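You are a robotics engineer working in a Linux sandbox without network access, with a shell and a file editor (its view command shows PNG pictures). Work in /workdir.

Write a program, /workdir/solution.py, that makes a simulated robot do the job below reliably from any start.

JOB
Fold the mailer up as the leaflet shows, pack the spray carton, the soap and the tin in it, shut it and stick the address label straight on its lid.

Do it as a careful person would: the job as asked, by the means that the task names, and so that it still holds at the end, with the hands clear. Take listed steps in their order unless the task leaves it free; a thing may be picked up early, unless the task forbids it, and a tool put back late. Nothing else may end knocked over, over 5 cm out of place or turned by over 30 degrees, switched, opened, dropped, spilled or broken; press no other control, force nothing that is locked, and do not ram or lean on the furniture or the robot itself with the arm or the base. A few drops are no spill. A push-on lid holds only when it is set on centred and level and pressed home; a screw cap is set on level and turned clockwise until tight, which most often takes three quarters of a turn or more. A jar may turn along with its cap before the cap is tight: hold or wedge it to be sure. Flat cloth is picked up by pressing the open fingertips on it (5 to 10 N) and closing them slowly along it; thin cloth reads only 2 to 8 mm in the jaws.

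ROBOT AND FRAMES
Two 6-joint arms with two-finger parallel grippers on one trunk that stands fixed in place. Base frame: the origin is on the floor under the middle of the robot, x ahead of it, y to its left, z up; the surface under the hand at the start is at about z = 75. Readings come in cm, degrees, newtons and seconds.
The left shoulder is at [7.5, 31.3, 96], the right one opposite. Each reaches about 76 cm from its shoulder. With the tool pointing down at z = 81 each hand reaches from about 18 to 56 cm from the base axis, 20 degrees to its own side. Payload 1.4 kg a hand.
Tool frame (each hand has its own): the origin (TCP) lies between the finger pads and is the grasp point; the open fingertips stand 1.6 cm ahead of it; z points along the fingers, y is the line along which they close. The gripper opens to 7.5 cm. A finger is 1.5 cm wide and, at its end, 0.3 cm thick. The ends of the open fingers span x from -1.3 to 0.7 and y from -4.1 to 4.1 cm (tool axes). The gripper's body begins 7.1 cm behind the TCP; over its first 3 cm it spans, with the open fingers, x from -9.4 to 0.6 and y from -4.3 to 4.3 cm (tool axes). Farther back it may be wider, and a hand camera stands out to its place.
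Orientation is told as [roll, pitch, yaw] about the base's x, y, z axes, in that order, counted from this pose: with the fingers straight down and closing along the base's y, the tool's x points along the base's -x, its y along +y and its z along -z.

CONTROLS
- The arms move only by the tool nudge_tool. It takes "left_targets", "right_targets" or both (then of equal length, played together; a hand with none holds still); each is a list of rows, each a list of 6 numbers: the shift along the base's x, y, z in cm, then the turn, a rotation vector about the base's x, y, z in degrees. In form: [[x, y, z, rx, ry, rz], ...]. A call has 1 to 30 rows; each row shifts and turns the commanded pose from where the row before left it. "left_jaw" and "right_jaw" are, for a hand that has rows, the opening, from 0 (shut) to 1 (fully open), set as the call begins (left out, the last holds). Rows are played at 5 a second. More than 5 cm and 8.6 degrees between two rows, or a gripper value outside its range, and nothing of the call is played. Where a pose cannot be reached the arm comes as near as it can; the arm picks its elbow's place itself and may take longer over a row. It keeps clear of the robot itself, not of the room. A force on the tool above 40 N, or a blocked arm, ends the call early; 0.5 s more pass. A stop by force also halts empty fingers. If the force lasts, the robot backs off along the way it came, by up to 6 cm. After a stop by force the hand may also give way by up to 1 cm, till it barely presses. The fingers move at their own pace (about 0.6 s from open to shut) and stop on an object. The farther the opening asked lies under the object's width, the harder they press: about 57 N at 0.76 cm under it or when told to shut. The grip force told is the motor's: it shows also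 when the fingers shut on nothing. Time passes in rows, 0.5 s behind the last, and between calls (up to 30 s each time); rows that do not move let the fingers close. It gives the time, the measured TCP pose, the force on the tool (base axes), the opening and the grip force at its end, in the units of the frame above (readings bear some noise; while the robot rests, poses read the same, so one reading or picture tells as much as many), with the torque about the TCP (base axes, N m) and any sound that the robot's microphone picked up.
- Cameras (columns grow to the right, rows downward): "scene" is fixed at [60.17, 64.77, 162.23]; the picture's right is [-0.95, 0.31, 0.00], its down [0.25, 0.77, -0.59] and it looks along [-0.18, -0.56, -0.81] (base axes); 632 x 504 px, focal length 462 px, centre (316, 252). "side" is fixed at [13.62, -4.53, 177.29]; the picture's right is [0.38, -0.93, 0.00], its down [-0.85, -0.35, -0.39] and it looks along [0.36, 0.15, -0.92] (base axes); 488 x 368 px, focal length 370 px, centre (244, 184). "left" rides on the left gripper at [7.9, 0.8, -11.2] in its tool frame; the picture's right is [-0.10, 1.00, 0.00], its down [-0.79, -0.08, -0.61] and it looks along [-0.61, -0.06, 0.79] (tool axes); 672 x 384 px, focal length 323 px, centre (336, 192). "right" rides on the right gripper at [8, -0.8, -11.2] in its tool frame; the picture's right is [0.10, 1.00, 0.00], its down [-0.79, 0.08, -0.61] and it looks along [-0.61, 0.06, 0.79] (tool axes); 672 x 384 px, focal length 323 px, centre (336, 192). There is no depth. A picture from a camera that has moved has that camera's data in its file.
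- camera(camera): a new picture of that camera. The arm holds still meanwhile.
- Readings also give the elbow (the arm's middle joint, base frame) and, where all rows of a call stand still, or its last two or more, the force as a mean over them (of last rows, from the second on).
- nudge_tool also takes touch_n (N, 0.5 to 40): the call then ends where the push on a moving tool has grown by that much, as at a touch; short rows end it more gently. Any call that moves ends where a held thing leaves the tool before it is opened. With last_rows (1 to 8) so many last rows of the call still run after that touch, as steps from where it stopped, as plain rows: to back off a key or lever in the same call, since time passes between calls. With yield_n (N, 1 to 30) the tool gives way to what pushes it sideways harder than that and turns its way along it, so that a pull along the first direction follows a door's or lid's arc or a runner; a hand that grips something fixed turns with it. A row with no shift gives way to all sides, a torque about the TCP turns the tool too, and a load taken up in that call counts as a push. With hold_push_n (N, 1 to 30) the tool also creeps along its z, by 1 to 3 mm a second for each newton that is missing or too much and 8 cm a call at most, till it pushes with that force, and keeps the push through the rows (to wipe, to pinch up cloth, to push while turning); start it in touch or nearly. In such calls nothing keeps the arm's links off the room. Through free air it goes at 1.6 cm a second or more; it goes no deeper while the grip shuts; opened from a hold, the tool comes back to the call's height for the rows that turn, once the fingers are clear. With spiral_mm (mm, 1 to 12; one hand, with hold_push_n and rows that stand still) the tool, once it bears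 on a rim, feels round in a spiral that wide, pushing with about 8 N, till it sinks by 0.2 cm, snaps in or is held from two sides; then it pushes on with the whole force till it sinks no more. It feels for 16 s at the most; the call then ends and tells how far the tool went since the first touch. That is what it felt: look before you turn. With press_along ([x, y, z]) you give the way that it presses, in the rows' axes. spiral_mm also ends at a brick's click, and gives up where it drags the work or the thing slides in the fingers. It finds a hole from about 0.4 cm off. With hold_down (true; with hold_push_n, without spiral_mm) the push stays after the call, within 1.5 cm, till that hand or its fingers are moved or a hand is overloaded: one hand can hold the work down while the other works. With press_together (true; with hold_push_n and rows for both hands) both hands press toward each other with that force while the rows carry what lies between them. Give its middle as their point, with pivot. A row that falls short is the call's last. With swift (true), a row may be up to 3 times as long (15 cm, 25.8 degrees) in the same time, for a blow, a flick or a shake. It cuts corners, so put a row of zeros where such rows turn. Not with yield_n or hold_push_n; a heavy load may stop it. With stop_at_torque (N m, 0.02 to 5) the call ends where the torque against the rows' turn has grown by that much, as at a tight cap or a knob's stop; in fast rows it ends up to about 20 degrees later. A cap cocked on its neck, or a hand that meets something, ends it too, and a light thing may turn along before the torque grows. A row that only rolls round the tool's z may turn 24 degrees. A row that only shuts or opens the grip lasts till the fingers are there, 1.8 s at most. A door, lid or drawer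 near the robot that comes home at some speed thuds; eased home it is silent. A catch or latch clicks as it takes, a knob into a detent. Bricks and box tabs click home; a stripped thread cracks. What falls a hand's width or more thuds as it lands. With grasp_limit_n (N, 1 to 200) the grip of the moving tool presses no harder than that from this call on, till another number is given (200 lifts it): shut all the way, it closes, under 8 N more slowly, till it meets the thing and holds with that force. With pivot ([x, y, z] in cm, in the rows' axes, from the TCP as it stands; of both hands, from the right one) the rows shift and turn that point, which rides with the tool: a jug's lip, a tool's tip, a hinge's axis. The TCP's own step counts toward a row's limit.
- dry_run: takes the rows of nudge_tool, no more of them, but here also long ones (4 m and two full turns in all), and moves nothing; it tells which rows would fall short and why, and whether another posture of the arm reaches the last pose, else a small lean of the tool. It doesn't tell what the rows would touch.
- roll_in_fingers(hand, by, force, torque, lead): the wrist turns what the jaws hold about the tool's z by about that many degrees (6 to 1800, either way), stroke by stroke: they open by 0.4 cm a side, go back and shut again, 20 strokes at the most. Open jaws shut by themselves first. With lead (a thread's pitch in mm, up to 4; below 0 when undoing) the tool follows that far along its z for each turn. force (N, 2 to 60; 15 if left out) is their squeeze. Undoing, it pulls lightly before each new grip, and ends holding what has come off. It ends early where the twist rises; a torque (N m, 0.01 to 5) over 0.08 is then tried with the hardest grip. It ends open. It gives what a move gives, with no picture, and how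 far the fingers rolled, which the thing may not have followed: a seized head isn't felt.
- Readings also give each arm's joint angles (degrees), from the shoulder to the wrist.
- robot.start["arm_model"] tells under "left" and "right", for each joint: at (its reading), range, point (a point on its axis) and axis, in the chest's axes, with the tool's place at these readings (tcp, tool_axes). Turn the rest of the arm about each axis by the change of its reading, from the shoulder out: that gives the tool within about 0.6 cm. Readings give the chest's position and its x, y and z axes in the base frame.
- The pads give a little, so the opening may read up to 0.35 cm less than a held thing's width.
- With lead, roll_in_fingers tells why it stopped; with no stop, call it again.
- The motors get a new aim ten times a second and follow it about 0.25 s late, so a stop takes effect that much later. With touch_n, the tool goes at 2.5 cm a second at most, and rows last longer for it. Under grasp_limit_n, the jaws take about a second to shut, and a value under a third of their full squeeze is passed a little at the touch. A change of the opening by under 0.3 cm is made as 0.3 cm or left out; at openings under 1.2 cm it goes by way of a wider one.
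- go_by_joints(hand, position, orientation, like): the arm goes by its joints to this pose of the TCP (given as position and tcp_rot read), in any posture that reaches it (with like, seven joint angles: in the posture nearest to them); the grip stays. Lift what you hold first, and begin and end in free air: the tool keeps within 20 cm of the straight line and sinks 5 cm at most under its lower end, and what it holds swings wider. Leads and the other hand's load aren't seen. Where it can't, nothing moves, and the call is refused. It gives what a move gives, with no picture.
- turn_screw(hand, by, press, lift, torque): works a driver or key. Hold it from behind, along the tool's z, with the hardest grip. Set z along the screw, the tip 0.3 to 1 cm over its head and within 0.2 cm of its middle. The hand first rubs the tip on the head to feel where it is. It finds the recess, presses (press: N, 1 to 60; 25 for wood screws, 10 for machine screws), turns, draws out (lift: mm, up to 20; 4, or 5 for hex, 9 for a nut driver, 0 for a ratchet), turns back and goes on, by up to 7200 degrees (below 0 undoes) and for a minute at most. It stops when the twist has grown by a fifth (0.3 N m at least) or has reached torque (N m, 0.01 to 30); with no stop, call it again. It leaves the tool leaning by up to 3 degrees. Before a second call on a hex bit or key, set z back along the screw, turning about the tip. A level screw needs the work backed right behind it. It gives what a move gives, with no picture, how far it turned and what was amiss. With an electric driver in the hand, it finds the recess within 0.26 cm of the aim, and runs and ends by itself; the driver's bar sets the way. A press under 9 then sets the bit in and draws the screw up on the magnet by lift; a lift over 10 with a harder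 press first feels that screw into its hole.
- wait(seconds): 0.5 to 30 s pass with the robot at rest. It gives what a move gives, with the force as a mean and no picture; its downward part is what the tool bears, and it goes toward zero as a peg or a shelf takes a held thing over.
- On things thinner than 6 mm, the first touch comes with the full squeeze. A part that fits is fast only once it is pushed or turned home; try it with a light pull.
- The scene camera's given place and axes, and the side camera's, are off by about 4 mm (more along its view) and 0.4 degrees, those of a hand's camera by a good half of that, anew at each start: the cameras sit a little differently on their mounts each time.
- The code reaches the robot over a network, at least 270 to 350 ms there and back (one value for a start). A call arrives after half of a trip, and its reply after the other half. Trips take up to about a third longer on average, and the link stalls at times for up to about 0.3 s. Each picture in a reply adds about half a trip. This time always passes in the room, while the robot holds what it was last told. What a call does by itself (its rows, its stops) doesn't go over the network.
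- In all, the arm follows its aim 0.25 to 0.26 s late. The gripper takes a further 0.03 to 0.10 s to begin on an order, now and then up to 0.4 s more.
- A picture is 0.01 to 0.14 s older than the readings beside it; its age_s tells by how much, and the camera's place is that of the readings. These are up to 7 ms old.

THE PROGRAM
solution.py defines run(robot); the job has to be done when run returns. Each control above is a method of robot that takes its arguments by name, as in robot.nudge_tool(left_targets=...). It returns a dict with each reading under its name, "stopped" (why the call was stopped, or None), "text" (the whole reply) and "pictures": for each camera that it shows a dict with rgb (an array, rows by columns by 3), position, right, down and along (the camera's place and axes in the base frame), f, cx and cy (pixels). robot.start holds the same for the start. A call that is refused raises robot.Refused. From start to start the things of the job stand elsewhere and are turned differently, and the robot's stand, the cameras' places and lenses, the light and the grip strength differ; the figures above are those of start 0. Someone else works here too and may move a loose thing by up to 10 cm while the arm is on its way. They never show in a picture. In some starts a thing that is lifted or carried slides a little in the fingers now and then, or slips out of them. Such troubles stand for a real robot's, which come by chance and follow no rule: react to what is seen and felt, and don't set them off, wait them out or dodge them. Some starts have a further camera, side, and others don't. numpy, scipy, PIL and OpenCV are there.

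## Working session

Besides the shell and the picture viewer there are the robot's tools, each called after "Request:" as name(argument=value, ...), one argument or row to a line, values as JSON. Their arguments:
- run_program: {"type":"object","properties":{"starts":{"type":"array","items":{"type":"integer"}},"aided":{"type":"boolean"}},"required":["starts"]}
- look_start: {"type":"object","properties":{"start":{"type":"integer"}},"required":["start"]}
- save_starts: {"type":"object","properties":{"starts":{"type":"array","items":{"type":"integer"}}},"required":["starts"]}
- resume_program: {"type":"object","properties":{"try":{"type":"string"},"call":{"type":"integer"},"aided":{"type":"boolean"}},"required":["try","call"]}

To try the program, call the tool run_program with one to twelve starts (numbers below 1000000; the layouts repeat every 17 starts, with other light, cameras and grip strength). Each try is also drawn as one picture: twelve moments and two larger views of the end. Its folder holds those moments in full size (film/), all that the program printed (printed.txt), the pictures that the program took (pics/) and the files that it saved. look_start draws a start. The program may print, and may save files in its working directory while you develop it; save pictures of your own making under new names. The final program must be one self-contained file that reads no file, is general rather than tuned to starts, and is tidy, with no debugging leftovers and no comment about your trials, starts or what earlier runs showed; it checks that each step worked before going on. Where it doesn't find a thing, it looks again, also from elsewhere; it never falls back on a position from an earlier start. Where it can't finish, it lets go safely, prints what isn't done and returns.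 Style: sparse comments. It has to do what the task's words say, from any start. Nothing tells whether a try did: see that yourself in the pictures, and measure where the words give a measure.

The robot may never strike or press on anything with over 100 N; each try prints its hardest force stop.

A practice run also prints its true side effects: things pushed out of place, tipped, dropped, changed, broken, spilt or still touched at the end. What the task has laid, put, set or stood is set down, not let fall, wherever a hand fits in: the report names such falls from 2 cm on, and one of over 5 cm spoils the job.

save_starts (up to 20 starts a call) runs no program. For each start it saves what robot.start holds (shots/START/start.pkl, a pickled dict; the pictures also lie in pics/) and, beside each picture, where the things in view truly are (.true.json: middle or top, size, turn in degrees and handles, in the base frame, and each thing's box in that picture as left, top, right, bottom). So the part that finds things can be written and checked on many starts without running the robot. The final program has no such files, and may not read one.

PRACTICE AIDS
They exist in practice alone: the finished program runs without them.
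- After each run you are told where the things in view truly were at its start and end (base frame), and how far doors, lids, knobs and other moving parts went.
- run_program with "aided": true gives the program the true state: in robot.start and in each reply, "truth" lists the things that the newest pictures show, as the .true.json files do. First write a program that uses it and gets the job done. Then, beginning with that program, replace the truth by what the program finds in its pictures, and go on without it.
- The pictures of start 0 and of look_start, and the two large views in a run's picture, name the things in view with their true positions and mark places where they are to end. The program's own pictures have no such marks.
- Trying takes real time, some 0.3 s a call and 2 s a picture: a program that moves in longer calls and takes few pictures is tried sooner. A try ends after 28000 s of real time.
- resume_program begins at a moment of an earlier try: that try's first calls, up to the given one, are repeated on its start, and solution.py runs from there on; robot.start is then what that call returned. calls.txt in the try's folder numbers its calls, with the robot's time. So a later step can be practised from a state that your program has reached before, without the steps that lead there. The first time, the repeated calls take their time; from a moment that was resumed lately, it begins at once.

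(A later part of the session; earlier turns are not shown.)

```bash
cd /workdir; cat dev/src/d_look.py; cat dev/src/c_rig.py
```

```text
def hand_points(p,R,gap):
    share=np.linspace(0,1,7)[:,None,None,None]
    return p+np.vstack([(part[:,None]*share+part*(1-share)).reshape(-1,3) for part in hand_parts(gap)])@R.T
def distance(points,blocks):
    """The least distance of points from blocks, each given by its axes, middle and half sizes."""
    return min([np.linalg.norm(np.maximum(np.abs((points-c)@R)-half,0),axis=-1).min() for R,c,half in blocks],default=99.)
def blocks_of(body):
    if isinstance(body,Mailer):
        return [(R,t+R@(corners.max(0)+corners.min(0))/2,np.ptp(corners,axis=0)/2+.15*Z) for corners,R,t,_ in body.faces()]
    R,c=body.axes(),body.origin(); half=vec(*body.size)/2
    if isinstance(body,Label): return [(R,c+R@vec(4.3,0,3.75),vec(6,5.9,3.8)),(R,c+7.4*Z,vec(4,3,.2))]
    return [(R,c+half[2]*Z,half)]
def reaching(side,p,yaw=0,least=5):
    """A hand pointing down at p, leaning toward its shoulder as far as the distance asks, or away from the shelf."""
    out=vec(p[0]-6,p[1]-30*side,0); lean=np.interp(norm(out)+.5*max(p[2]-TABLE-8,0),[30,45,56,65],[least,max(least,9),27,46])
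    return spin(Y,np.clip(6*(23.5-p[0]),0,32))@spin(unit(np.cross(out,Z)),lean)@tool(yaw)

class Watcher(Rig):
    """Keeps track of the mailer and of the other things on the table."""
    def survey(s):
        """Find the flat mailer, calibrate arms and cameras on its outline, then find all else."""
        spread=dict(x=3,y=3,yaw=8); s.firm=set(); s.things={}
        for _ in range(3):
            s.frame(0,0,0)
            s.play({HAND[side]:[(vec(25,5+24*side,19),tool(-20*side))] for side in SIDES},jaw=0,step=4,turn=8)
            views=s.look(*s.fixed,*s.arms)
            mailer=fit(search(Mailer(x=38.,y=5.),views,21,54,3),views,spread,(4,3,2,1.5,1,.6,.4),True)
            x,y=np.clip(mailer['x'],32,42),np.clip(mailer['y'],-8,16)
            for u,v,z,yaw,du,out in ((31-x,None,20,0,15,0),(3,22,15,-85,0,15),(7,15,13,-35,20,25),(-2,15,13,60,10,25),(-4,10,12,0,25,10)):
                s.play({HAND[side]:[(vec(x+u,y+v*side if v else 38*side,z),tool(yaw*side,du,-out*side))] for side in SIDES},step=4,turn=8)
                views+=s.look(*s.arms)
            mailer=fit(mailer,views,spread,(2.5,2,1.5,1,.6,.4,.3),True)
            if mailer.support[1]>.85: break
            for bias in s.bias.values(): bias[:]=0
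        else: raise Failed('the flat mailer was not found')
        for arm in s.arms.values(): arm.goal=arm.fk(arm.q)[:2]
        s.adopt(mailer); s.foot,s.end=80,-45; s.table=np.uint8(np.abs(Plan.GRID[0]-44)<29)
        for kind in GOODS+(Label,): s.find(kind,views)
        s.measure_table(Plan(views,0))
    def adopt(s,mailer): s.mailer=mailer; s.frame(mailer['x'],mailer['y'],mailer['yaw'])
    def measure_table(s,plan):
        """Mark the table's top; find its front edge, its right end by the glass wall, and the leaflet's foot."""
        known=Plan.raster(sum(map(blocks_of,[s.mailer,*s.things.values()]),[]),1.5)
        bare=plan.seen&(known==0); warm=warmth(plan.rgb); middle=np.s_[50:100,70:210]
        wood=np.where(bare,np.sign(warm-.5*np.median(warm[middle][bare[middle]])),0)
        front=np.cumsum(wood[:70,70:210].sum(1)).argmin()
        back=int(np.median(np.cumsum(cv2.blur((wood+known)[100:145,120:170],(11,1)),0).argmax(0)))+100
        s.edge,s.foot=plan.CORNER[0]+plan.CELL*vec(front,back)
        width=np.cumsum(((wood>0)|(known>0))[front:back].mean(0)-.5)
        s.table[:]=0; s.table[front:back,width.argmin()+1:width.argmax()+1]=1; s.end=plan.CORNER[1]+plan.CELL*(width.argmin()+1)
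    def sight(s,kind,views,guess=None):
        """The best match for a thing in the pictures, or None. A match near the guess counts for more."""
        on_table=cv2.dilate(s.table,np.ones((7,7),'u1'))
        areas=[on_table]+[on_table*Plan.around(guess.origin(),radius) for radius in (13,3) if guess]
        starts=[thing for thing,likeness in Plan(views,kind.size[2]).spot(kind,areas) if likeness>.4]+[guess]*bool(guess)
        fits=[fit(thing,views,dict(x=1,y=1,yaw=10),(1,.7,.5,.3,.3)) for thing in starts]
        def merit(thing): return np.prod(thing.support)/(2 if guess and norm(thing.origin()-guess.origin())>13 else 1)
        return max([thing for thing in fits if thing.support[0]>15 and thing.support[1]>.45],key=merit,default=None)
    def find(s,kind,views,guess=None):
        """Find a thing in the pictures; failing that, look for it from elsewhere."""
        spots=[vec(x,kind.side*y,TABLE+18) for x,y in ((31,38),(42,28),(30,16),(40,44),(30,-16),(31,-38))]
        if guess: spots.insert(0,vec(max(guess['x']-7,27),guess['y'],TABLE+16))
        spots+=[vec(21,kind.side*y,TABLE+20) for y in (18,40)]
        while not (thing:=s.sight(kind,views,guess)):
            if not spots: raise Failed(f'the {kind.name} was not found')
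            p=spots.pop(0); side=1 if p[1]>0 else -1; h=HAND[side]; R=reaching(side,p,0,4); blocks=s.obstacles()
            if s.rooms(h,[(p,R)],7.5,blocks)[0]>1: s.travel(h,p,R,7.5,blocks,s.roundabout(h,p),jaw=7.5); views=s.look(h,*s.fixed)
        s.things[kind]=thing
        return thing
    def locate(s,expected={},hands=HAND.values()):
        """Measure the mailer's place and creases, and move the frame to it.

        expected gives the creases that were just worked: an angle, or the least, likeliest and greatest.
        """
        views=s.look(*s.fixed,*hands); guess=s.mailer.posed({k:np.median(a) for k,a in expected.items()})
        spread=dict(x=1.5,y=1.5,yaw=5); spread.update({k:1 if k in s.firm else 10 if k in expected else 4 for k in guess.pose if k in CUT})
        def agreement(mailer): return sum(v.agreement(mailer) for v in views)
        def refine(mailer):
            for v in views: v.error[:]=0; v.place()
            mailer=fit(mailer,views,spread); spans={k:a for k,a in expected.items() if np.ndim(a)}
            for k,(least,likely,greatest) in spans.items():
                angles=[mailer[k],*np.arange(least,greatest+1,6.)]
                mailer=max((mailer.posed({k:a}) for a in angles),key=lambda m:agreement(m)-.03*abs(m[k]-likely))
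            return fit(mailer,views,spread,(.8,.5,.3)) if spans else mailer
        mailer=refine(guess)
        if mailer.support[1]<.7: mailer=max(mailer,refine(search(guess,views,12,22.5)),key=agreement)
        s.adopt(mailer)
        return mailer
    def park(s,*sides):
        """Lift hands clear, to where their cameras overlook the mailer."""
        ways={}
        for side in sides or SIDES:
            p=s.aim(HAND[side])[0]; spot=s.origin+vec(-6,22*side,18); spot[0]=np.clip(spot[0],25,36)
            ways[HAND[side]]=[vec(*p[:2],max(p[2],12)),(s.local(spot),s.axes.T@reaching(side,spot,-15*side))]
        s.play(ways,step=4,turn=8,free=True)
    def let_go(s):
        """Set down what is carried, open both hands and draw them back."""
        for side,h in HAND.items():
            if h==s.carrier: s.go(h,s.aim(h)[0]*[1,1,0]+.5*Z,touch_n=8); s.carrier=None
            s.go(h,s.aim(h)); s.grip(h,min(s.gap(h)+3.5,7.5)); p,R=s.aim(h)
            if abs(p[1])<20 or p[2]<12: s.go(h,p-7*R[:,2]+2*Z,step=1.5)
        s.park()
    def insist(s,step):
        """Repeat a step till it tells that it has worked."""
        for _ in range(3):
            if step(): return
            s.let_go(); s.locate()
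        raise Failed(f'{step.__name__} did not work in three tries')
    def obstacles(s,*but):
        leaning=spin(Y,30); leaflet=(leaning,vec(s.foot,10,TABLE)+leaning@vec(5,0,15),vec(5,30,20))
        shelf=(np.eye(3),vec(0,0,TABLE),vec(17,70,13)); shoulders=[(np.eye(3),vec(6,30*side,90),vec(7,7,15)) for side in SIDES]
        glass=(np.eye(3),vec(40,s.end-14,TABLE),vec(60,10,60))
        return [leaflet,shelf,glass]+shoulders+[b for body in (s.mailer,*s.things.values()) if type(body) not in but for b in blocks_of(body)]
    def rooms(s,h,poses,gap,blocks):
        """A hand's distance from the blocks in a row of base frame poses; below zero where it cannot follow."""
        arm=copy.copy(s.arms[h]); arm.q=arm.posture(*poses[0][:2]); rooms=np.full(len(poses),-1.)
        for k,(p,R,*_) in enumerate(poses):
            try: arm.q=arm.solve(p,R)
            except Failed: break
            wrist=arm.fk(arm.q)[2][4]; rooms[k]=min(distance(hand_points(p,R,gap),blocks),wrist[1]-s.end-2.8,1.5)
        return rooms
    def travel(s,h,p,R,gap,blocks,vias=([],),load=0,**options):
        """Go to a pose of the base frame by the first of some ways that keeps the hand and its load clear."""
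        def room(way):
            poses=arm.plan([(p,R,ZERO) for p,R in way],3,15); rooms=s.rooms(h,poses,gap,blocks)
            if load: rooms=np.minimum(rooms,[distance(p+circle(load),blocks) for p,_,_ in poses])
            return rooms.min()+rooms.mean()/10
        arm=s.arms[h]; start,turned=arm.goal; middle=arm.fk((arm.q+arm.posture(p,R))/2)[1]; ways=[]
        for via in vias:
            for style,ending in ((R,1),(middle,2),(middle,1),(tool(0,10),1),(tool(0,10),2),(turned,1)):
                ways.append([(at,turned if norm((at-start)[:2])<1 else style if len(via)-k>=ending else R) for k,at in enumerate(via)]+[(p,R)])
        best=(-9,)
        for way in ways:
            best=max(best,(room(way),way),key=lambda option:option[0])
            if best[0]>1.6: break
        return s.hover(h,*[(s.local(p),s.axes.T@R) for p,R in best[1]],**options)
    def roundabout(s,h,p):
        """Ways to a place: straight, or wide of the box."""
        side=1 if h=='left' else -1; start=s.arms[h].goal[0]; up=vec(*start[:2],max(start[2],TABLE+12.5))
        return [[up]]+[[up,s.mailer.origin()+vec(u,v*side,13)] for u,v in ((-3,24),(5,29),(-8,20),(5,36))]
class Rig:
    """Both arms and all cameras, worked in a frame that lies on the table."""
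    def __init__(s,robot):
        s.robot=robot; s.last=robot.start; s.heard=''; s.carrier=s.emptied_at=s.bar=None
        s.arms={h:Arm(robot.start,h) for h in HAND.values()}; s.resume={}
        s.fixed=[name for name in ('scene','side') if name in robot.start['pictures']]
        s.bias={name:s.arms[name].bias if name in s.arms else np.zeros(6) for name in s.fixed+list(s.arms)}
        s.frame(0,0,0)
    def frame(s,x,y,yaw): s.origin,s.axes=vec(x,y,TABLE),rz(yaw)
    def local(s,p): return s.axes.T@(p-s.origin)
    def world(s,p): return s.origin+s.axes@p
    def tip(s,h):
        arm=s.arms[h]
        return s.local(arm.fk(arm.joints(s.last))[0])
    def aim(s,h):
        p,R=s.arms[h].goal
        return s.local(p),s.axes.T@R
    def gap(s,h): return s.last[h+'_finger_gap']
    def send(s,**call):
        s.last=reply=s.robot.nudge_tool(**call)
        s.heard+=' '.join(line for line in reply['text'].split('\n') if 'heard' in line)
        short='out of reach' in reply['text'] and any(np.any(call.get(h+'_targets')) for h in s.arms)
        for h,arm in s.arms.items():
            if reply['stopped'] or short and h+'_targets' in call:
                s.resume.setdefault(h,(*arm.goal,arm.force)); arm.sync(reply)
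        return not (reply['stopped'] or short)
    def play(s,ways,jaw=None,step=2.5,turn=6,still=0,free=False,brace=None,**options):
        """Move hands along ways, whose points are a place, or (place, orientation[, force]).

        With free, the miss at the end trims later moves. The hand named by brace pushes against the moving one.
        """
        plans={}
        for h,way in ways.items():
            R=s.aim(h)[1]; points=[]
            for w in way:
                p,turned,F=(*w,ZERO)[:3] if np.ndim(w[0]) else (w,None,ZERO); R=R if turned is None else turned
                points.append((s.world(vec(*p)),s.axes@R,s.axes@vec(*F)))
            plans[h]=s.arms[h].plan(points,step,turn)
        for other,pose in s.resume.items():
            if other not in ways and norm(pose[0]-s.arms[other].goal[0])<2.5:
                s.arms[other].goal,s.arms[other].force=pose[:2],pose[2]; plans[other]=[pose]
        if brace: plans[brace]=[(*s.arms[brace].goal,vec(-F[0],-F[1],s.arms[brace].force[2])) for _,_,F in plans[h]]
        s.resume={}; n=max(map(len,plans.values()))+still
        plans={h:poses+poses[-1:]*(n-len(poses)) for h,poses in plans.items()}
        if jaw is not None: options.update({h+'_jaw':g/7.5 for h,g in (jaw if isinstance(jaw,dict) else dict.fromkeys(ways,jaw)).items()})
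        done=s.perform(plans,options)
        for h in ways if free and done else (): s.settle(h)
        return done
    def settle(s,h):
        """Learn from a miss in free air. A wide one means that the robot has dropped a push between two calls."""
        arm=s.arms[h]; goal=(*arm.goal,ZERO)
        if norm(s.lag(h))<1.8 or norm(s.last[h+'_wrist_force'])>11: return arm.trim(s.last)
        arm.sync(s.last); s.perform({h:arm.plan([goal],2,5)},{})
    def perform(s,plans,options,tries=2):
        """Play poses. After a jolt, or when a hand has been emptied, take up the rest of them."""
        arms={h:copy.copy(s.arms[h]) for h in plans}
        rows={h:[arms[h].row(*pose) for pose in poses] for h,poses in plans.items()}
        for h,arm in arms.items(): vars(s.arms[h]).update(vars(arm))
        n=len(rows[h])
        for i in range(0,n,30):
            if s.send(**{h+'_targets':rows[h][i:i+30] for h in rows},**options): continue
            stop=re.search(r'stopped in row (\d+).*: the (held thing|force)',s.last['text'])
            if not stop or tries<1 or 'touch_n' in options: return False
            k=min(i+int(stop[1]),n)-1; jolted=stop[2]=='force'
            if s.carrier and not jolted: s.emptied_at=s.tip(s.carrier)
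            return s.take_up({h:poses[k:] for h,poses in plans.items()},n-k,options,tries-1-jolted)
        return True
    def take_up(s,plans,n,options,tries=0):
        """Go on after a stop, at which the robot drops the commands of both hands."""
        plans={h:plans.get(h,[pose]*n) for h,pose in s.resume.items()}; s.resume={}
        return s.perform(plans,options,tries)
    def go(s,h,*way,**options): return s.play({h:way},**options)
    def hover(s,h,*way,**options): return s.go(h,*way,step=3.5,turn=8,free=True,**options)
    def press(s,h,p,R,force):
        s.hover(h,(p-10*R[:,2],R),p+1.4*Z,jaw=0); s.go(h,p,(p,None,-force*Z),step=.7)
    def withdraw(s,h,by=9):
        p,R=s.aim(h); s.go(h,p,p-R[:,2]*by)
    def bear_down(s,h,force): s.go(h,(*s.aim(h),-force*Z))
    def grip(s,h,gap,force=200):
        for _ in range(3):
            was=s.gap(h)
            if not s.send(**{h+'_targets':[[0]*6],h+'_jaw':gap/7.5},grasp_limit_n=force): s.take_up({},2,{}); continue
            if abs(s.gap(h)-gap)<.4 if gap else s.last[h+'_grip_force']>.6*min(force,40): break
            if abs(was-s.gap(h))<.1: break
        return s.gap(h)
    def pinch(s,h,force=200):
        """Shut a hand, and tell whether there is card in it."""
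        return .1<s.grip(h,0,force)<1
    def lag(s,h): return s.tip(h)-s.aim(h)[0]
    def wait(s,seconds): s.last=s.robot.wait(seconds=seconds)
    def look(s,*names): return [View(name,s.robot.camera(camera=name)['pictures'][name],s) for name in names]
```

```bash
cd /workdir; cat dev/src/b_see.py
```

```text
WOOD,TEAL=(165,138,105),(50,110,115)
def mirrored(half): return half+[(u,-v) for u,v in half[::-1]]
def cut_pattern():
    """Each panel of the flat mailer: its parent, a point and the axis of its crease, its outline."""
    cut={'base':(None,(0,0),Z,mirrored([(-5.64,9.83),(5.64,9.83)])),
         'front':('base',(-5.64,0),Y,mirrored([(-11.45,0.01),(-11.7,.7),(-12.5,1.1),(-12.5,9.48),(-5.64,9.48)])),
         'back':('base',(5.64,0),-Y,mirrored([(5.64,9.48),(12.53,9.48)])),
         'lid':('back',(12.53,0),-Y,mirrored([(12.53,8.7),(23.5,8.7)])),
         'tuck':('lid',(23.5,0),-Y,mirrored([(23.5,8.3),(28,8.2),(29.2,7.6),(29.65,6.4)]))}
    ear=[(5.9,9.48),(5.9,14.3),(6.3,14.6),(10.8,14.6),(12.15,12.1),(12.3,9.48)]
    wing=[(12.8,8.7),(13.05,10.2),(14.05,11.85),(15.55,13.35),(17.3,14.6),(20.6,14.6),(22.7,8.7)]
    for side in SIDES:
        for name,parent,outline in (('front ear','front',[(-u,v) for u,v in ear]),('back ear','back',ear),('wing','lid',wing),
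                ('outer','base',[(-5.78,9.83),(-5.78,16.73),(5.78,16.73),(5.78,9.83)]),
                ('top',('outer',side),[(-5.4,16.73),(-5.4,17.41),(5.4,17.41),(5.4,16.73)]),
                ('inner',('top',side),[(-5.4,17.41),(-5.1,24),(5.1,24),(5.4,17.41)])):
            cut[name,side]=(parent,(0,side*outline[0][1]),side*X,[(u,side*v) for u,v in outline])
    return cut
CUT=cut_pattern()

def flat(outline): return np.c_[np.array(outline,float),np.zeros(len(outline))]
def rectangle(length,width): return flat(mirrored([(-length/2,width/2),(length/2,width/2)]))
def circle(radius): return flat([(radius*cosd(a),radius*sind(a)) for a in range(0,360,20)])
def rim_points(corners,spacing):
    """Points along a polygon's sides, and the sides' directions."""
    points,tangents=[],[]
    for a,b in zip(corners,np.roll(corners,-1,0)):
        n=int(norm(b-a)/spacing+.5)
        points+=[a+(b-a)*(k+.5)/n for k in range(n)]; tangents+=[unit(b-a)]*n
    return np.array(points),np.array(tangents)
def twist(axis,point): return np.radians(np.r_[axis,np.cross(point,axis)])
def slide(axis): return np.r_[ZERO,axis]

class Body:
    """A thing made of flat faces, with the figures (place, turn, crease angles) that pose it."""
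    skin,matte=0,1
    def __init__(s,**pose): s.pose=dict(dict(x=0.,y=0.,z=0.,yaw=0.,pitch=0.,roll=0.),**pose)
    def __getitem__(s,key): return s.pose.get(key,0.)
    def posed(s,changes):
        other=copy.copy(s); other.pose={**s.pose,**changes}
        return other
    def origin(s): return vec(s['x'],s['y'],TABLE+s['z'])
    def axes(s): return rz(s['yaw'])@spin(Y,s['pitch'])@spin(X,s['roll'])
    def freedoms(s):
        c,R=s.origin(),s.axes()
        return dict(x=slide(X),y=slide(Y),z=slide(Z),yaw=twist(Z,c),pitch=twist(rz(s['yaw'])@Y,c),roll=twist(R@X,c))
    def faces(s):
        c,R,freedoms=s.origin(),s.axes(),s.freedoms()
        return [(corners,R,c,freedoms) for corners in s.shape]

class Mailer(Body):
    skin=.15
    def panels(s):
        placed={}
        for name,(parent,at,axis,outline) in CUT.items():
            if parent is None: R,t,freedoms=s.axes(),s.origin()+.15*Z,s.freedoms()
            else:
                _,R,t,freedoms=placed[parent]; p,Q=vec(*at,0),spin(axis,s[name])
                freedoms={**freedoms,name:twist(R@axis,t+R@p)}; R,t=R@Q,t+R@(p-Q@p)
            placed[name]=(flat(outline),R,t,freedoms)
        return placed
    def faces(s): return list(s.panels().values())
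    def surface(s,spacing):
        points=[]
        for corners,R,t,_ in s.faces():
            low,high=corners.min(0),corners.max(0)
            us,vs=[np.linspace(low[i],high[i],2*int((high[i]-low[i])/spacing+1)+1)[1::2] for i in (0,1)]
            points+=[t+R@vec(u,v,0) for u in us for v in vs if cv2.pointPolygonTest(corners[:,:2].astype('f4'),(u,v),False)>0]
        return np.array(points)
    @staticmethod
    def contrast(view): return view.teal
    @staticmethod
    def is_edge(inside,outside): return (tealness(inside)>.24)&(tealness(outside)<.2)

def prism(outline,height):
    top=outline+height*Z
    return [top]+[np.array([a,b,b-height*Z,a-height*Z]) for a,b in zip(top,np.roll(top,-1,0))]

class Carton(Body):
    name,side,size='spray carton',1,(10.5,3.4,1.8); shape=prism(rectangle(*size[:2]),size[2])
    looks=[(rectangle(10.5,3.4),(205,203,197))]; turns=range(0,180,12)
    @staticmethod
    def contrast(view): return -100*np.abs(warmth(view.rgb))
    @staticmethod
    def is_edge(inside,outside): return (np.abs(warmth(inside))<np.abs(warmth(outside))-.08)&(inside.mean(-1)>50)

class Soap(Body):
    name,side,size='soap',-1,(7,4.6,1.7); shape=prism(rectangle(*size[:2]),size[2])
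    looks=[(rectangle(7,4.6),(195,145,165)),(rectangle(4.4,2.6),(200,185,175))]; turns=range(0,180,15)
    @staticmethod
    def contrast(view): return 200*pinkness(view.rgb)
    @staticmethod
    def is_edge(inside,outside): return (pinkness(inside)>.04)&(pinkness(inside)>pinkness(outside)+.04)

class Tin(Body):
    name,side,size,matte='tin',1,(4.6,4.6,1.6),.25; shape=[circle(1.85)+1.6*Z]
    looks=[(circle(2.3),(150,120,55)),(circle(1.85),(65,80,65))]; turns=[0]
    @staticmethod
    def contrast(view): return view.rgb[...,2]-view.rgb[...,0]
    @staticmethod
    def is_edge(inside,outside): return warmth(outside)>warmth(inside)+.15

class Label(Body):
    """Its x runs from the end that overhangs the feeder to the end that sticks on it."""
    name,side,size='address label',-1,(8,6,7.55); shape=[rectangle(8,6)+7.55*Z]
    looks=[(rectangle(12,11.8)+4.3*X,(65,70,82)),(rectangle(8,6),(205,205,208))]; turns=range(-72,73,9)
    @staticmethod
    def contrast(view): return view.rgb[...,2].copy()
    @staticmethod
    def is_edge(inside,outside): return (inside[...,2]>1.1*outside[...,2])&(np.abs(warmth(inside))<.25)
GOODS=(Carton,Soap,Tin)

def pinkness(rgb): return (rgb[...,::2].mean(-1)-rgb[...,1])/(rgb.mean(-1)+10)
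def tealness(rgb): return (rgb[...,1:].min(-1)-rgb[...,0])/(rgb[...,1:].max(-1)+10)
def warmth(rgb): return (rgb[...,0]-rgb[...,2])/(rgb.mean(-1)+10)
def sample(image,at):
    return cv2.remap(image,at[...,0].astype('f4'),at[...,1].astype('f4'),cv2.INTER_LINEAR,borderMode=cv2.BORDER_REPLICATE)

class View:
    """A picture and the pose of its camera, corrected by the calibration and by its own small error."""
    def __init__(s,name,picture,rig):
        s.name,s.arm,s.bias=name,rig.arms.get(name),rig.bias[name]
        s.focal,s.centre=picture['f'],vec(picture['cx'],picture['cy'])-.5
        s.given=vec(*picture['position']),Rotation.from_matrix(np.array([picture[k] for k in ('right','down','along')]).T).as_matrix()
        s.slack=np.repeat([.1,.15],3)*(1+norm(s.arm.force)/10) if s.arm else np.repeat([.05,.03],3)
        s.error=np.zeros(6); s.size=picture['rgb'].shape[:2]
        s.stance={h:(arm,arm.joints(rig.last),rig.gap(h)) for h,arm in rig.arms.items()}
        if s.arm:
            p,R=s.arm.read(rig.last); s.given=R.T@(s.given[0]-p),R.T@s.given[1]
        s.rgb=cv2.GaussianBlur(picture['rgb'].astype('f4'),(0,0),.7)
        s.teal=s.rgb@np.float32([-1,.5,.5]); s.place(); s.mask_robot()
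    def place(s):
        mount=s.bias[-6:]+s.error
        if s.arm:
            p,R,points,axes=s.arm.fk(s.stance[s.name][1]); offset,turned=s.given
            s.freedoms=[twist(axis,point) for axis,point in zip(axes,points)]
            s.freedoms+=[slide(X),slide(Y),slide(Z),twist(X,s.arm.middle),twist(Y,s.arm.middle)]
        else:
            (p,R),offset,turned=s.given,ZERO,np.eye(3); s.freedoms=[]
        s.freedoms+=[slide(axis) for axis in R.T]+[twist(axis,p+R@offset) for axis in R.T]
        s.position,s.R=p+R@(offset+mount[:3]),R@rotmat(mount[3:])@turned
    def project(s,points):
        d=(points-s.position)@s.R
        return s.centre+s.focal*d[...,:2]/np.maximum(d[...,2:],.5),d[...,2]
    def polygon(s,corners,pairs=None):
        """Pixels of a polygon's corners, cut off where it passes behind the camera."""
        depth=s.project(corners)[1]-1.5; kept=[]
        for i,j in pairs or zip(range(len(corners)),np.roll(range(len(corners)),-1)):
            if depth[i]>0: kept.append(corners[i])
            if depth[i]*depth[j]<0: kept.append(corners[i]+(corners[j]-corners[i])*depth[i]/(depth[i]-depth[j]))
        return np.int32(np.round(8*s.project(np.array(kept))[0])) if kept else None
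    def mask_robot(s):
        s.robot=np.zeros(s.size,'u1'); cube=np.array([(x,y,z) for x in SIDES for y in SIDES for z in SIDES])
        for h,(arm,q,gap) in s.stance.items():
            p,R,points,_=arm.fk(q)
            parts=[p+part@R.T for part in hand_parts(gap)]
            if h==s.name: parts=parts[:7]
            else: parts+=[np.vstack([points[i]+3.4*cube,points[i+1]+3.4*cube]) for i in range(5)]
            for part in parts:
                n=len(part); outline=s.polygon(part,[(i,j) for i in range(n) for j in range(n)] if s.project(part)[1].min()<1.5 else None)
                if outline is not None: cv2.fillConvexPoly(s.robot,cv2.convexHull(outline),1,shift=3)
        s.robot=cv2.dilate(s.robot,np.ones((13,13) if s.arm else (7,7),'u1'))
        s.robot[:3]=s.robot[-3:]=s.robot[:,:3]=s.robot[:,-3:]=1
        teal=tealness(s.rgb); plain=(warmth(s.rgb)>.2)|(s.rgb.mean(-1)>120)
        s.evidence=np.float32(teal>.3)-np.float32(plain&(teal<.12)&(s.robot==0))
        s.evidence[:3]=s.evidence[-3:]=s.evidence[:,:3]=s.evidence[:,-3:]=0
    def lookup(s,image,points):
        pixels,depth=s.project(points)
        column,line=[np.clip(np.round(pixels[...,i]),0,s.size[1-i]-1).astype(int)*(depth>1.5) for i in (0,1)]
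        return image[line,column]
    def facing(s,body):
        return [(corners,R,t+body.skin*R[:,2]*np.sign((s.position-t)@R[:,2]),freedoms) for corners,R,t,freedoms in body.faces()]
    def silhouette(s,body):
        mask=np.zeros(s.size,'u1')
        for corners,R,t,_ in s.facing(body):
            outline=s.polygon(t+corners@R.T)
            if outline is not None: cv2.fillPoly(mask,[outline],1,shift=3)
        return mask
    def agreement(s,mailer):
        """The area, in square cm, of the mailer's outline that is teal, less the area that plainly is not."""
        return float(s.evidence[s.silhouette(mailer)>0].sum())*(max(norm(mailer.origin()-s.position),25)/s.focal)**2
    def edges(s,body,reach,keys):
        """How far the body's outline lies from the edges in the picture, and how that changes with each figure."""
        mask=s.silhouette(body); points,tangents,motions=[],[],[]
        for corners,R,t,freedoms in s.facing(body):
            p,d=rim_points(corners,.4); points.append(t+p@R.T); tangents.append(d@R.T)
            motions+=[[freedoms.get(k,np.zeros(6)) for k in keys]]*len(p)
        points,tangents=np.vstack(points),np.vstack(tangents)
        at,depth=s.project(points); along=s.project(points+.05*tangents)[0]-at
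        length=np.linalg.norm(along,axis=1)+1e-9; normal=along[:,::-1]*[1,-1]/length[:,None]
        scale=s.focal/np.maximum(depth,1); margin=np.maximum(2.2,.45*scale)[:,None]
        across=sample(mask.astype('f4'),np.stack([at-margin*normal,at+margin*normal],1))@[1,-1]
        keep=(np.abs(across)>.8)&(s.lookup(s.robot,points)==0)&(depth>4)&(length>.015*scale)
        if keep.sum()<4: return None
        at,scale,normal,points=at[keep],scale[keep],normal[keep]*np.sign(across[keep,None]),points[keep]
        steps=np.linspace(-1,1,41); span=np.maximum(reach*scale,2.5); width=np.maximum(span/16,1.2)[:,None]
        def probe(image,distance): return sample(image,at[:,None]+distance[...,None]*normal[:,None])
        distance=span[:,None]*steps; contrast=body.contrast(s)
        drop=probe(contrast,distance-width)-probe(contrast,distance+width)
        valid=body.is_edge(probe(s.rgb,distance-width-1.5),probe(s.rgb,distance+width+1.5))&(probe(s.robot,distance+width+1.5)==0)
        score=drop*valid*(1-.4*np.abs(steps)); rows=np.arange(len(at)); best=score.argmax(1)
        found=(score[rows,best]>6)&(best>0)&(best<40)
        weight=np.maximum(drop-.7*drop[rows,best,None],0)*(np.abs(distance-distance[rows,best,None])<=2*width)
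        miss=(weight*distance).sum(1)/(weight.sum(1)+1e-9)/scale
        gradient=np.c_[normal,-((at-s.centre)*normal).sum(1)/s.focal]@s.R.T
        wrench=np.c_[np.cross(points,gradient),gradient]
        moves=np.einsum('ij,ikj->ik',wrench,np.array(motions).reshape(len(keep),len(keys),6)[keep])
        return found,miss,np.hypot(.15,1.2/scale),moves,-wrench@np.array(s.freedoms).T

def fit(body,views,spread,reaches=(1.5,1,.6,.4,.3),calibrate=False):
    """Match a body's outline to the pictures. spread says how far each free figure may be off.

    Gives the posed body; its doubt holds what is left of each spread, its support the matched points and their share.
    """
    keys=list(spread); n=len(keys); body=body.posed({}); start=vec(*[body[k] for k in keys])
    blocks=[(v.error,v.slack) for v in views]; shared={}
    if calibrate:
        for v in views:
            if v.name not in shared:
                shared[v.name]=len(blocks); blocks.append((v.bias,[.7,.7,.7,3,2,3]+[1.5,1,.6,.2,.25]+[.2]*3+[.2]*3 if v.arm else [.45]*3+[.35]*3))
    sigma=np.concatenate([list(spread.values())]+[b[1] for b in blocks]); ends=n+np.cumsum([0]+[len(b[0]) for b in blocks])
    for reach in reaches:
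        terms=[]; tried=0
        for i,v in enumerate(views):
            seen=v.edges(body,reach,keys)
            if seen is None: continue
            found,miss,noise,moves,camera=seen; J=np.zeros((len(miss),len(sigma))); tried+=len(miss)
            J[:,:n]=moves; J[:,ends[i]:ends[i+1]]=camera[:,-6:]
            if calibrate: J[:,ends[shared[v.name]]:ends[shared[v.name]+1]]=camera
            terms.append(np.c_[miss,noise,J][found])
        terms=np.vstack(terms or [np.zeros((0,2+len(sigma)))]); miss,noise,J=terms[:,0],terms[:,1],terms[:,2:]
        off=np.concatenate([vec(*[body[k] for k in keys])-start]+[b[0] for b in blocks]); change=np.zeros(len(sigma))
        for tolerance in (1,.5,.3,.2,.2):
            left=miss-J@change; weight=1/(noise**2*(1+(left/np.maximum(tolerance*reach,.5*noise))**2)**2)
            information=J.T@(J*weight[:,None])+np.diag(sigma**-2.)
            change=np.linalg.solve(information,J.T@(weight*miss)-off/sigma**2)
        body.pose.update({k:body[k]+d for k,d in zip(keys,change)})
        for (values,_),first in zip(blocks,ends): values+=change[first:first+len(values)]
        for v in views: v.place()
    body.doubt=dict(zip(keys,np.sqrt(np.diag(np.linalg.inv(information)))))
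    matched=int((np.abs(left)<noise).sum()); body.support=matched,matched/max(tried,1)
    return body

def search(mailer,views,radius,turn,step=1.5):
    """The place and turn, near the given ones, at which most of the mailer falls on teal."""
    shifts=np.arange(-radius,radius+.01,step); shifts=np.array([(x,y,0) for x in shifts for y in shifts]); best=(-1e9,)
    points=mailer.surface(2.2)-mailer.origin()
    for angle in np.arange(-turn,turn+.01,3*step):
        cloud=np.float32(mailer.origin()+points@rz(angle).T+shifts[:,None])
        score=sum(v.lookup(v.evidence,cloud).sum(1) for v in views); k=score.argmax()
        best=max(best,(score[k],*shifts[k,:2],angle))
    return mailer.posed(dict(x=mailer['x']+best[1],y=mailer['y']+best[2],yaw=mailer['yaw']+best[3]))

class Plan:
    """The pictures laid together as seen from straight above, at one height."""
    CORNER,CELL=vec(8,-64),.5
    GRID=CORNER[:,None,None]+CELL*np.mgrid[:160,:264]
    def __init__(s,views,height):
        x,y=s.GRID; points=np.dstack([x,y,0*x+TABLE+height])
        total,weights=np.zeros((*x.shape,3),'f4')+1e-9*np.float32(WOOD),np.zeros(x.shape,'f4')+1e-9
        for v in views:
            pixels,depth=v.project(points); ray=np.linalg.norm(points-v.position,axis=-1)
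            weight=(v.lookup(v.robot,points)==0)*((v.position[2]-TABLE-height)/ray)**4/np.maximum(ray,25)**1.5
            total+=weight[...,None]*sample(v.rgb,pixels); weights+=weight
        s.rgb=total/weights[...,None]; s.seen=weights>1e-6
    @classmethod
    def cell(cls,points): return np.int32(np.clip(np.round((points[...,:2]-cls.CORNER)/cls.CELL),0,[159,263]))
    @classmethod
    def around(cls,p,radius): return np.hypot(cls.GRID[0]-p[0],cls.GRID[1]-p[1])<radius
    @classmethod
    def raster(cls,blocks,margin=0):
        mask=np.zeros(cls.GRID.shape[1:],'u1')
        for R,c,half in blocks: cv2.fillPoly(mask,[cls.cell(c+rectangle(*2*(half[:2]+margin))@R.T)[:,::-1].copy()],1)
        return mask
    @classmethod
    def leeway(cls,thing,mask):
        """How far a thing would stay from the marked cells, for each place that it could be slid to."""
        outline=cls.raster(blocks_of(thing.posed(dict(x=18,y=-54))))[:41,:41]
        inside,outside=[cv2.distanceTransform(m,cv2.DIST_L2,5) for m in (mask,1-mask)]
        return cv2.erode(outside-inside,outline)*cls.CELL
    def spot(s,kind,areas,ground=WOOD):
        """For each area of the plan, the pose in it that looks most like a kind of thing, and how much so."""
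        def traits(rgb): return np.float32(np.dstack([kind.matte*np.log(rgb.mean(-1)+15),warmth(rgb),3*pinkness(rgb)]))
        image=traits(s.rgb); n=int((np.abs(kind.looks[0][0]).max()+1.5)/s.CELL); scores=[]
        for yaw in kind.turns:
            model=np.zeros((8*n+4,8*n+4,3),'f4')+np.float32(ground); window=np.zeros(model.shape[:2],'u1')
            for outline,colour in kind.looks:
                corners=np.int32(8*(4*(outline@rz(yaw).T)[:,1::-1]/s.CELL+4*n+1.5))
                cv2.fillPoly(model,[corners],colour,shift=3); cv2.fillPoly(window,[corners],1,shift=3)
            model=traits(cv2.GaussianBlur(cv2.resize(model,(2*n+1,2*n+1),interpolation=cv2.INTER_AREA),(0,0),.6))
            window=cv2.dilate(window[2::4,2::4],np.ones((7,7),'u1')).astype('f4'); window/=window.sum()
            model-=(model*window[...,None]).sum((0,1))
            shared=sum(cv2.filter2D(image[...,c],-1,model[...,c]*window) for c in range(3))
            spread=cv2.filter2D((image**2).sum(-1),-1,window)-(cv2.filter2D(image,-1,window)**2).sum(-1)
            scores.append(s.seen*2*shared/(spread+((model**2).sum(-1)*window).sum()))
        spots=[]
        for area in areas:
            score=np.array(scores)*area; k,i,j=np.unravel_index(score.argmax(),score.shape)
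            spots.append((kind(x=s.GRID[0,i,j],y=s.GRID[1,i,j],yaw=kind.turns[k]),score[k,i,j]))
        return spots
```

```bash
cd /workdir; grep -E '^\s+@' runs/133_start317/o.txt | cut -c1-170 | sed -n 10,40p; echo; for d in runs/13[0-3]_*; do echo -n "$d: "; grep -E '^\s+@' $d/o.txt | grep -E 'L148|L107' | sed -E 's/.*err \[[^]]*\]//' | tr '\n' ';' | cut -c1-200; echo; done
```

```text
  @36 soap [ 28.6 -21.    4.6] err [ 0.5  0.3 -0.4] 121 0.98
  @39 tin [49.8 27.7 -0. ] err [ 0.8  0.3 -0. ] 36 1.0
  @41 tin [49.7 27.7  0.1] err [ 0.7  0.3 -0. ] 36 1.0
  @45 tin [53.4 34.9  0.1] err [ 0.8  0.5 -0. ] 36 1.0
  @50 L93 at [ 30.   13.7 -23.3] err [ 0.6  0.5 -0.3] 543 0.96 
  @57 L93 at [33.3  7.5 -3.5] err [0.6 0.5 0.5] 578 0.99 
  @64 L93 at [34.6  6.6 -1.7] err [0.6 0.4 0.3] 606 0.98 
  @70 L32 at [34.6  6.7 -1.6] err [0.6 0.5 0.4] 323 0.97 
  @79 L32 at [34.6  6.6 -1.6] err [0.6 0.4 0.4] 419 0.97 
  @93 L62 at [34.6  6.7 -1.7] err [0.6 0.5 0.3] 940 0.99 
  @98 L32 at [34.6  6.7 -1.8] err [0.6 0.5 0.2] 452 0.99 
  @107 L32 at [34.6  6.7 -1.8] err [0.6 0.5 0.2] 516 1.0 
  @121 L62 at [34.6  6.7 -1.7] err [0.5 0.5 0.3] 1026 1.0 
  @125 L116 at [34.7  6.6 -1.6] err [0.6 0.4 0.4] 787 0.98 
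  @154 L140 at [40.9  7.   0.2] err [0.5 0.5 0.2] 867 0.98 
  @157 L101 at [40.9  7.   0.2] err [0.5 0.5 0.2] 864 0.98 
  @160 L116 at [41.   6.8  0.4] err [0.6 0.3 0.4] 504 0.92 
  @175 L79 at [42.8  5.1 -0.9] err [ 2.  -1.5 -0.9] 265 0.43 lfear:-5/0 linn:26/20 | F 84.6/88.2 B 48.5/46.2
  @180 L79 at [41.2  6.8  1.2] err [0.5 0.5 0.2] 413 0.91  | F 87.0/88.5 B 46.1/46.0
  @192 L88 at [41.2  6.7  1.2] err [0.5 0.4 0.2] 614 0.9 rfear:4/-1 | F 76.6/77.5 B 45.4/45.6
  @204 L88 at [41.5  6.6 -0.5] err [0.5 0.5 0.5] 698 0.93 rfear:4/-1 | F 77.2/77.0 B 45.1/45.4
  @215 L108 at [41.7  6.6  0.5] err [0.5 0.4 0.5] 668 0.91  | F 78.0/77.2 B 44.9/45.4
  @224 L109 at [41.7  6.8  0.4] err [0.5 0.6 0.4] 1125 0.89 rfear:79/103 lfear:98/104
  @228 L116 at [41.7  6.6  0.5] err [0.5 0.4 0.5] 776 0.93 rfear:79/103 lfear:98/104
  @254 L148 at [39.9 15.   1.5] err [ 0.4  0.5 -0.5] 458 0.91 rfear:87/103 lfear:97/103
  @269 L176 at [40.1 15.1  1.7] err [0.5 0.6 0.7] 399 0.9 rfear:86/103 lfear:97/103 | F 89.1/88.5 B 89.1/90.4
  @279 L178 at [40.1 15.   1.5] err [0.5 0.4 0.5] 1154 0.95 rfear:86/103 lfear:98/103 front:75/81 | F 75.3/80.7 B 45.9/46.1
  @287 L107 at [40.1 15.1  1.6] err [0.5 0.5 0.6] 1186 0.96 rfear:85/103 front:73/81 | F 73.3/80.7 B 46.0/46.1
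  @291 L116 at [40.1 15.   1.6] err [0.5 0.4 0.6] 820 0.96 rfear:85/103 front:68/81 | F 68.3/80.7 B 46.0/46.1
  @317 L148 at [40.3 14.8  0.6] err [ 0.4  0.4 -0.4] 552 0.97 rfear:86/103 lfear:98/104 front:68/80 | F 67.7/80.2 B 88.9/89.9
  @331 L184 at [40.4 14.8  0.8] err [ 0.5  0.4 -0.2] 567 0.89 rfear:86/103 lfear:101/106

runs/130_start285:  683 0.96 lfear:95/103 rinn:23/17 rtop:0/5;

runs/130_start302:  736 0.94 rfear:87/103 lfear:87/103;

runs/130_start319:  663 0.94 rfear:98/103;

runs/130_start336:  652 0.92 rfear:96/103;

runs/131_start285: 
runs/132_start289:  894 0.95 lfear:83/103;

runs/132_start290:  757 0.86 rfear:88/103 lfear:94/103;

runs/132_start291:  847 0.96 ;

runs/132_start292:  713 0.96 rfear:87/103 lfear:97/103 lbear:95/89;

runs/132_start297:  456 0.98 lfear:81/103 rfear:98/103; 387 0.45 lfear:82/92 ltop:8/2 linn:27/19 front:63/77 back:57/91 rfear:94/103 rinn:25/19 | F 62.9/76.7 B 56.9/91.3;

runs/132_start303:  849 0.97 lfear:95/103;

runs/132_start304:  409 0.94 ;

runs/132_start305:  702 0.93 lfear:94/103;

runs/133_start306:  466 0.9 rfear:86/103 lfear:83/103;

runs/133_start307:  624 0.98 ; 1177 0.89 rinn:24/18 back:45/91; 618 0.98 rinn:24/18;

runs/133_start310:  446 0.98 ;

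runs/133_start312:  663 0.9 rfear:95/103 lbear:95/90 lfear:91/103; 1294 0.95 rfear:95/103 lfear:91/102 | F 84.1/80.9 B 44.1/44.6; 712 0.95 rfear:90/103 lfear:91/102 | F 83.4/79.9 B 89.8/90.4;

runs/133_start314:  503 0.91 lfear:94/103;

runs/133_start317:  458 0.91 rfear:87/103 lfear:97/103; 1186 0.96 rfear:85/103 front:73/81 | F 73.3/80.7 B 46.0/46.1; 552 0.97 rfear:86/103 lfear:98/104 front:68/80 | F 67.7/80.2 B 88.9/89.9; 1154 0.96 rfear:86/103 fron

runs/133_start318:  907 0.95 rfear:87/103; 1572 0.95 rfear:87/103 back:45/91 front:74/81 | F 73.9/80.7 B 44.7/91.1; 892 0.91 rfear:87/103 | F 81.4/80.1 B 90.8/91.0;

runs/133_start320:  849 0.95 lbear:95/88;
grep: runs/131_start285/o.txt: No such file or directory
```

```bash
cd /workdir; cat dev/h.py; ls runs/133_start317 | head -30; ls runs/133_start317/pics | sed -n 1,12p; ls dev; nproc
```

```text
"""Dev harness: builds /tmp/main.py from dev/src, logs, checkpoints, resumes."""
import sys,os,glob,pickle,copy,re,types,json,time,traceback,numpy as np
np.set_printoptions(precision=2,suppress=True,linewidth=170)
def source(): return '\n'.join(open(f).read() for f in sorted(glob.glob('/workdir/dev/src/*.py')))
M=types.ModuleType('main'); sys.modules['main']=M
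for f in sorted(glob.glob('/workdir/dev/src/*.py')): exec(compile(open(f).read(),f,'exec'),M.__dict__)
NAMES={'front wall':'front','back wall':'back','lid':'lid','tuck flap':'tuck'}
for w,sg in(('left',1),('right',-1)):
    for a,b in(('front ear','front ear'),('back ear','back ear'),('lid wing','wing'),('outer wall','outer'),('wall top','top'),('inner wall','inner')): NAMES[f'{w} {a}']=(b,sg)
def short(k): return k if isinstance(k,str) else 'lr'[k[1]<0]+''.join(w[0] for w in k[0].split()[:-1])+k[0].split()[-1][:3]
_let=M.Watcher.let_go
def let_go(g):
    if isinstance(g.robot,Spy): g.robot.say('== let go call',g.robot.n,'|',g.robot.state())
    _let(g)
M.Watcher.let_go=let_go
def true_pose(T):
    if 'mailer' not in T: return {}
    m=T['mailer']; p=dict(x=m['centre'][0],y=m['centre'][1],yaw=M.wrap(m['yaw']+90))
    for n,t in T.items():
        if 'now' in t and n[7:] in NAMES: p[NAMES[n[7:]]]=t['now']
    return p
class Spy:
    def __init__(s,robot,n=0):
        s.robot=robot; s.n=n; s.T={}; s.age={}; s.shown={}; s.f=open('o.txt','w'); s.log=[]; s.start=robot.start; s.Refused=robot.Refused; s.take(robot.start,True); s.t0=time.time(); s.tp=0
    def say(s,*a): print(*a,file=s.f); s.f.flush()
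    def take(s,r,first=False):
        extra=[l[:170] for l in r['text'].split('\n') if not re.match(r't:|taken|left_|right_|chest|truth|stops so far|.*joints allow',l)]
        if extra and not first: s.say('   !!',s.n,extra)
        for t in r.get('truth') or []: s.T[t['name']]=t; s.age[t['name']]=s.n
        s.t=r.get('t',getattr(s,'t',0)); return r
    def __getattr__(s,name):
        def call(**k):
            t=time.time(); r=getattr(s.robot,name)(**k); s.n+=1; s.tp+=(time.time()-t)*(name=='camera'); return s.take(r)
        return call
    def state(s):
        p=true_pose(s.T); new={short(k):round(v) for k,v in p.items() if k not in('x','y','yaw')}; old=s.__dict__.get('stated',{}); s.stated=new
        return ' '.join(f'{k}={v}' for k,v in sorted(new.items()) if abs(v-old.get(k,0))>1)+(f" @{p['x']},{p['y']},{round(p['yaw'])}" if p else '')
    def changes(s):
        p=true_pose(s.T); new={short(k):round(v) for k,v in p.items() if k not in('x','y','yaw')}
        if p: new['@']=(p['x'],p['y'],round(p['yaw']),s.T['mailer']['tilt'])
        out=' '.join(f'{k}={v}' for k,v in sorted(new.items()) if v!=s.shown.get(k,0)); s.shown=new
        return out
def line():
    return [f.lineno for f in traceback.extract_stack() if '/src/' in f.filename and 'c_rig' not in f.filename][-1:] or [0]
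def light(g): return types.SimpleNamespace(arms=copy.deepcopy(g.arms),bias=copy.deepcopy(g.bias),last={k:v for k,v in g.last.items() if k not in('pictures','text','truth')})
_play,_grip,_View=M.Rig.play,M.Rig.grip,M.View.__init__
def play(g,ways,*a,**k):
    ok=_play(g,ways,*a,**k); spy=g.robot
    if isinstance(spy,Spy):
        c=spy.changes()
        for h in ways:
            if 'leant' in g.last['text'] and h==list(ways)[0]: g.look(*g.fixed)
            spy.say(f'#{spy.n} L{line()[0] if line() else 0}',h[0],np.round(g.aim(h)[0],1),'e',np.round(g.tip(h)-g.aim(h)[0],1),'F',np.round(g.axes.T@g.last[h+'_wrist_force']).astype(int),'g',g.gap(h),'|',c); c=''
    return ok
def grip(g,h,*a,**k):
    r=_grip(g,h,*a,**k)
    if isinstance(g.robot,Spy): g.robot.say(f'#{g.robot.n} grip',h[0],r,g.last[h+'_grip_force'],g.robot.changes())
    return r
def view(v,name,picture,g):
    _View(v,name,picture,g); spy=getattr(g,'robot',None)
    if isinstance(spy,Spy): v.n=spy.n; spy.log.append(dict(n=spy.n,name=name,pic={k:x for k,x in picture.items() if k!='rgb'},rig=light(g),T=dict(spy.T),age=dict(spy.age),mailer=copy.deepcopy(getattr(g,'mailer',None))))
M.Rig.play,M.Rig.grip,M.View.__init__=play,grip,view
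_locate,_find=M.Watcher.locate,M.Watcher.find
def locate(g,*a,**k):
    m=_locate(g,*a,**k); spy=g.robot
    if isinstance(spy,Spy):
        p=true_pose(spy.T); off=' '.join(f'{short(k)}:{m[k]:.0f}/{v:.0f}' for k,v in p.items() if k not in('x','y','yaw') and abs(m[k]-v)>5)
        if p.get('front',0)>76 and not g.firm: off+=f" | F {m['front']:.1f}/{p['front']} B {m['back']:.1f}/{p['back']}"
        spy.say(f'  @{spy.n} L{line()[0]} at',np.round([m['x'],m['y'],m['yaw']],1),'err',np.round([m[k]-p.get(k,m[k]) for k in('x','y','yaw')],1),m.support[0],round(m.support[1],2),off)
    return m
def find(g,kind,*a,**k):
    m=_find(g,kind,*a,**k); spy=g.robot
    if isinstance(spy,Spy):
        t=spy.T.get(kind.name); spy.say(f'  @{spy.n} {kind.name[:5]}',np.round([m['x'],m['y'],m['yaw']],1),'err',t and np.round([m['x']-t['centre'][0],m['y']-t['centre'][1],M.wrap(m['yaw']-t['yaw']-90*(kind is M.Label),180)*(kind is not M.Tin)],1),m.support[0],round(m.support[1],2))
    return m
M.Watcher.locate,M.Watcher.find=locate,find
_see=M.Labeller.see_label
def see(g,*a):
    m=_see(g,*a); spy=g.robot
    if isinstance(spy,Spy):
        t=spy.T.get('address label'); p=true_pose(spy.T)
        spy.say(f' label {spy.n}',m and (np.round(g.local(m.origin()+m.axes()@M.X*M.PINCH),1),float(round(m['yaw']-g.mailer['yaw'],1)),round(m['pitch']),round(m['roll']),m.support[0],round(m.support[1],2)),'true',t and (np.round(M.rz(-p['yaw'])@(np.array(t['centre'])-[p['x'],p['y'],75]),1),round(M.wrap(t['yaw']+90-p['yaw']),1)))
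    return m
M.Labeller.see_label=see
def folder(run,start=''): return glob.glob(f'/workdir/runs/{int(run):03d}_start{start}'+'*'*(start==''))[0]
def load_log(d):
    L=pickle.load(open(d+'/log.pkl','rb')); fs=sorted((f for f in glob.glob(d+'/pics/*.png')),key=lambda f:int(os.path.basename(f).split('_')[0]))
    for e,f in zip(L,fs[len(fs)-len(L):]): e['file']=f; assert e['name'] in f
    return L
def load_view(dirname,e,bias=None):
    import cv2
    rig=e['rig']; rig.gap=lambda h:rig.last[h+'_finger_gap']
    if bias is not None: rig.bias=bias
    for h,a in rig.arms.items(): a.bias=rig.bias[h]; sg=1 if h=='left' else -1; a.lean,a.middle=M.vec(.2*sg,-.9,0),M.vec(38,15*sg,85)
    v=M.View(e['name'],dict(e['pic'],rgb=cv2.imread(e['file'])[...,::-1]),rig); v.n=e['n']
    return v
def lookup(start):
    best=(9,)
    for f in sorted(glob.glob('/workdir/runs/*/hist.pkl'),reverse=True):
        if int(f.split('/')[-2][:3])<119: break
        try: H=pickle.load(open(f,'rb'))
        except Exception: continue
        for call,(i,g,T) in H.items():
            if abs(g.last['t']-start['t'])<8:
                d=max(np.abs(np.subtract(g.last[k],start[k])).max() for k in('left_position','right_position'))
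                if d<best[0]: best=(d,call,i,g,T,f)
    print(best[:2],best[-1],start['t'],start['left_position'],start['right_position'])
    if best[0]>.6: raise SystemExit('no mark')
    return best[1:5]
def flat_steps(g): return [(f.__name__,*a) for _,L in g.steps() for f,*a in L]
def drive(robot,stop=None,steps=None,blind=False):
    spy=Spy(robot); marks={}; first=0
    if robot.start['t']>1:
        spy.n,first,g,spy.T=lookup(robot.start); g.robot=spy; g.carrier=None
    else:
        g=M.Job(spy)
        if blind: g.fixed=['scene']; spy.say('== no side camera')
    def mark(i):
        c=copy.copy(g); c.robot=None; c.views=None; c.last={k:v for k,v in g.last.items() if k!='pictures'}; marks[spy.n]=copy.deepcopy((i,c,spy.T))
    try:
        L=steps or flat_steps(g)[first:]
        for i,(name,*args) in enumerate(L):
            if stop in (name,*[getattr(a,'__name__',0) for a in args]): break
            mark(first+i); spy.say('==',getattr(name,'__name__',name),*[getattr(a,'name',getattr(a,'__name__',a)) for a in args],'call',spy.n,'t',round(spy.t),'|',spy.state())
            (getattr(g,name) if isinstance(name,str) else lambda *a:name(g,*a))(*args)
        else: i+=1
        mark(first+i); spy.say('== end call',spy.n,'t',round(spy.t),'real',round(time.time()-spy.t0),'|',spy.state())
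    except Exception as e: spy.say('== EXC call',spy.n,repr(e),[f'{f.name}:{f.lineno}' for f in traceback.extract_tb(e.__traceback__)[1:] if f.name not in('play','go','hover','perform','row','solve')],'|',spy.state())
    finally: pickle.dump(spy.log,open('log.pkl','wb')); pickle.dump(marks,open('hist.pkl','wb'))
class Fake:
    class Refused(Exception): pass
    def __init__(s,n):
        s.start=pickle.load(open(f'/workdir/shots/{n}/start.pkl','rb')); s.n=n
        s.T={t['name']:t for f in glob.glob(f'/workdir/shots/{n}/pics/*.true.json') for t in json.load(open(f))['things']}
        s.r=dict(s.start,text='t:',stopped=None); s.arm={h:M.Arm(s.start,h) for h in('left','right')}
    def nudge_tool(s,**k):
        r=s.r=dict(s.r)
        for h,a in s.arm.items():
            p,R=a.read(r); p=p-R@M.TIP; q=np.array(r[h+'_joint angles'])[M.JOINTS]
            for d in k.get(h+'_targets',[]): p=p+d[:3]; R=M.rotmat(d[3:])@R; q=a.ik(p+R@M.TIP,R,q,0,False)[0]
            r[h+'_position']=p; r[h+'_tcp_rot']=M.Rotation.from_matrix(R@M.DOWN).as_euler('xyz',degrees=True); r[h+'_joint angles']=np.insert(q,2,0)
            if h+'_jaw' in k: r[h+'_finger_gap']=7.5*k[h+'_jaw']
        return r
    def camera(s,camera): return dict(s.r,pictures=s.start['pictures'])
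    def wait(s,seconds): return s.r
calls.txt
film
film.png
hist.pkl
log.pkl
o.txt
pics
printed.txt
solution.py
000_left.json
000_left.png
000_right.json
000_right.png
000_scene.json
000_scene.png
000_side.json
000_side.png
002_scene.json
002_scene.png
003_left.json
003_left.png
__pycache__
build.py
calib.py
dry.py
dry2.py
e1.py
e10.py
e11.py
e12.py
e13.py
e14.py
e15.py
e2.py
e3.py
e4.py
e5.py
e6.py
e7.py
e8.py
e9.py
errmodel.py
h.py
job.py
job_old.py
kin.py
lay.py
lib0.py
lib1.py
lib2.py
model.py
mont.py
o.py
o.sh
reach.py
rect.py
src
2
```

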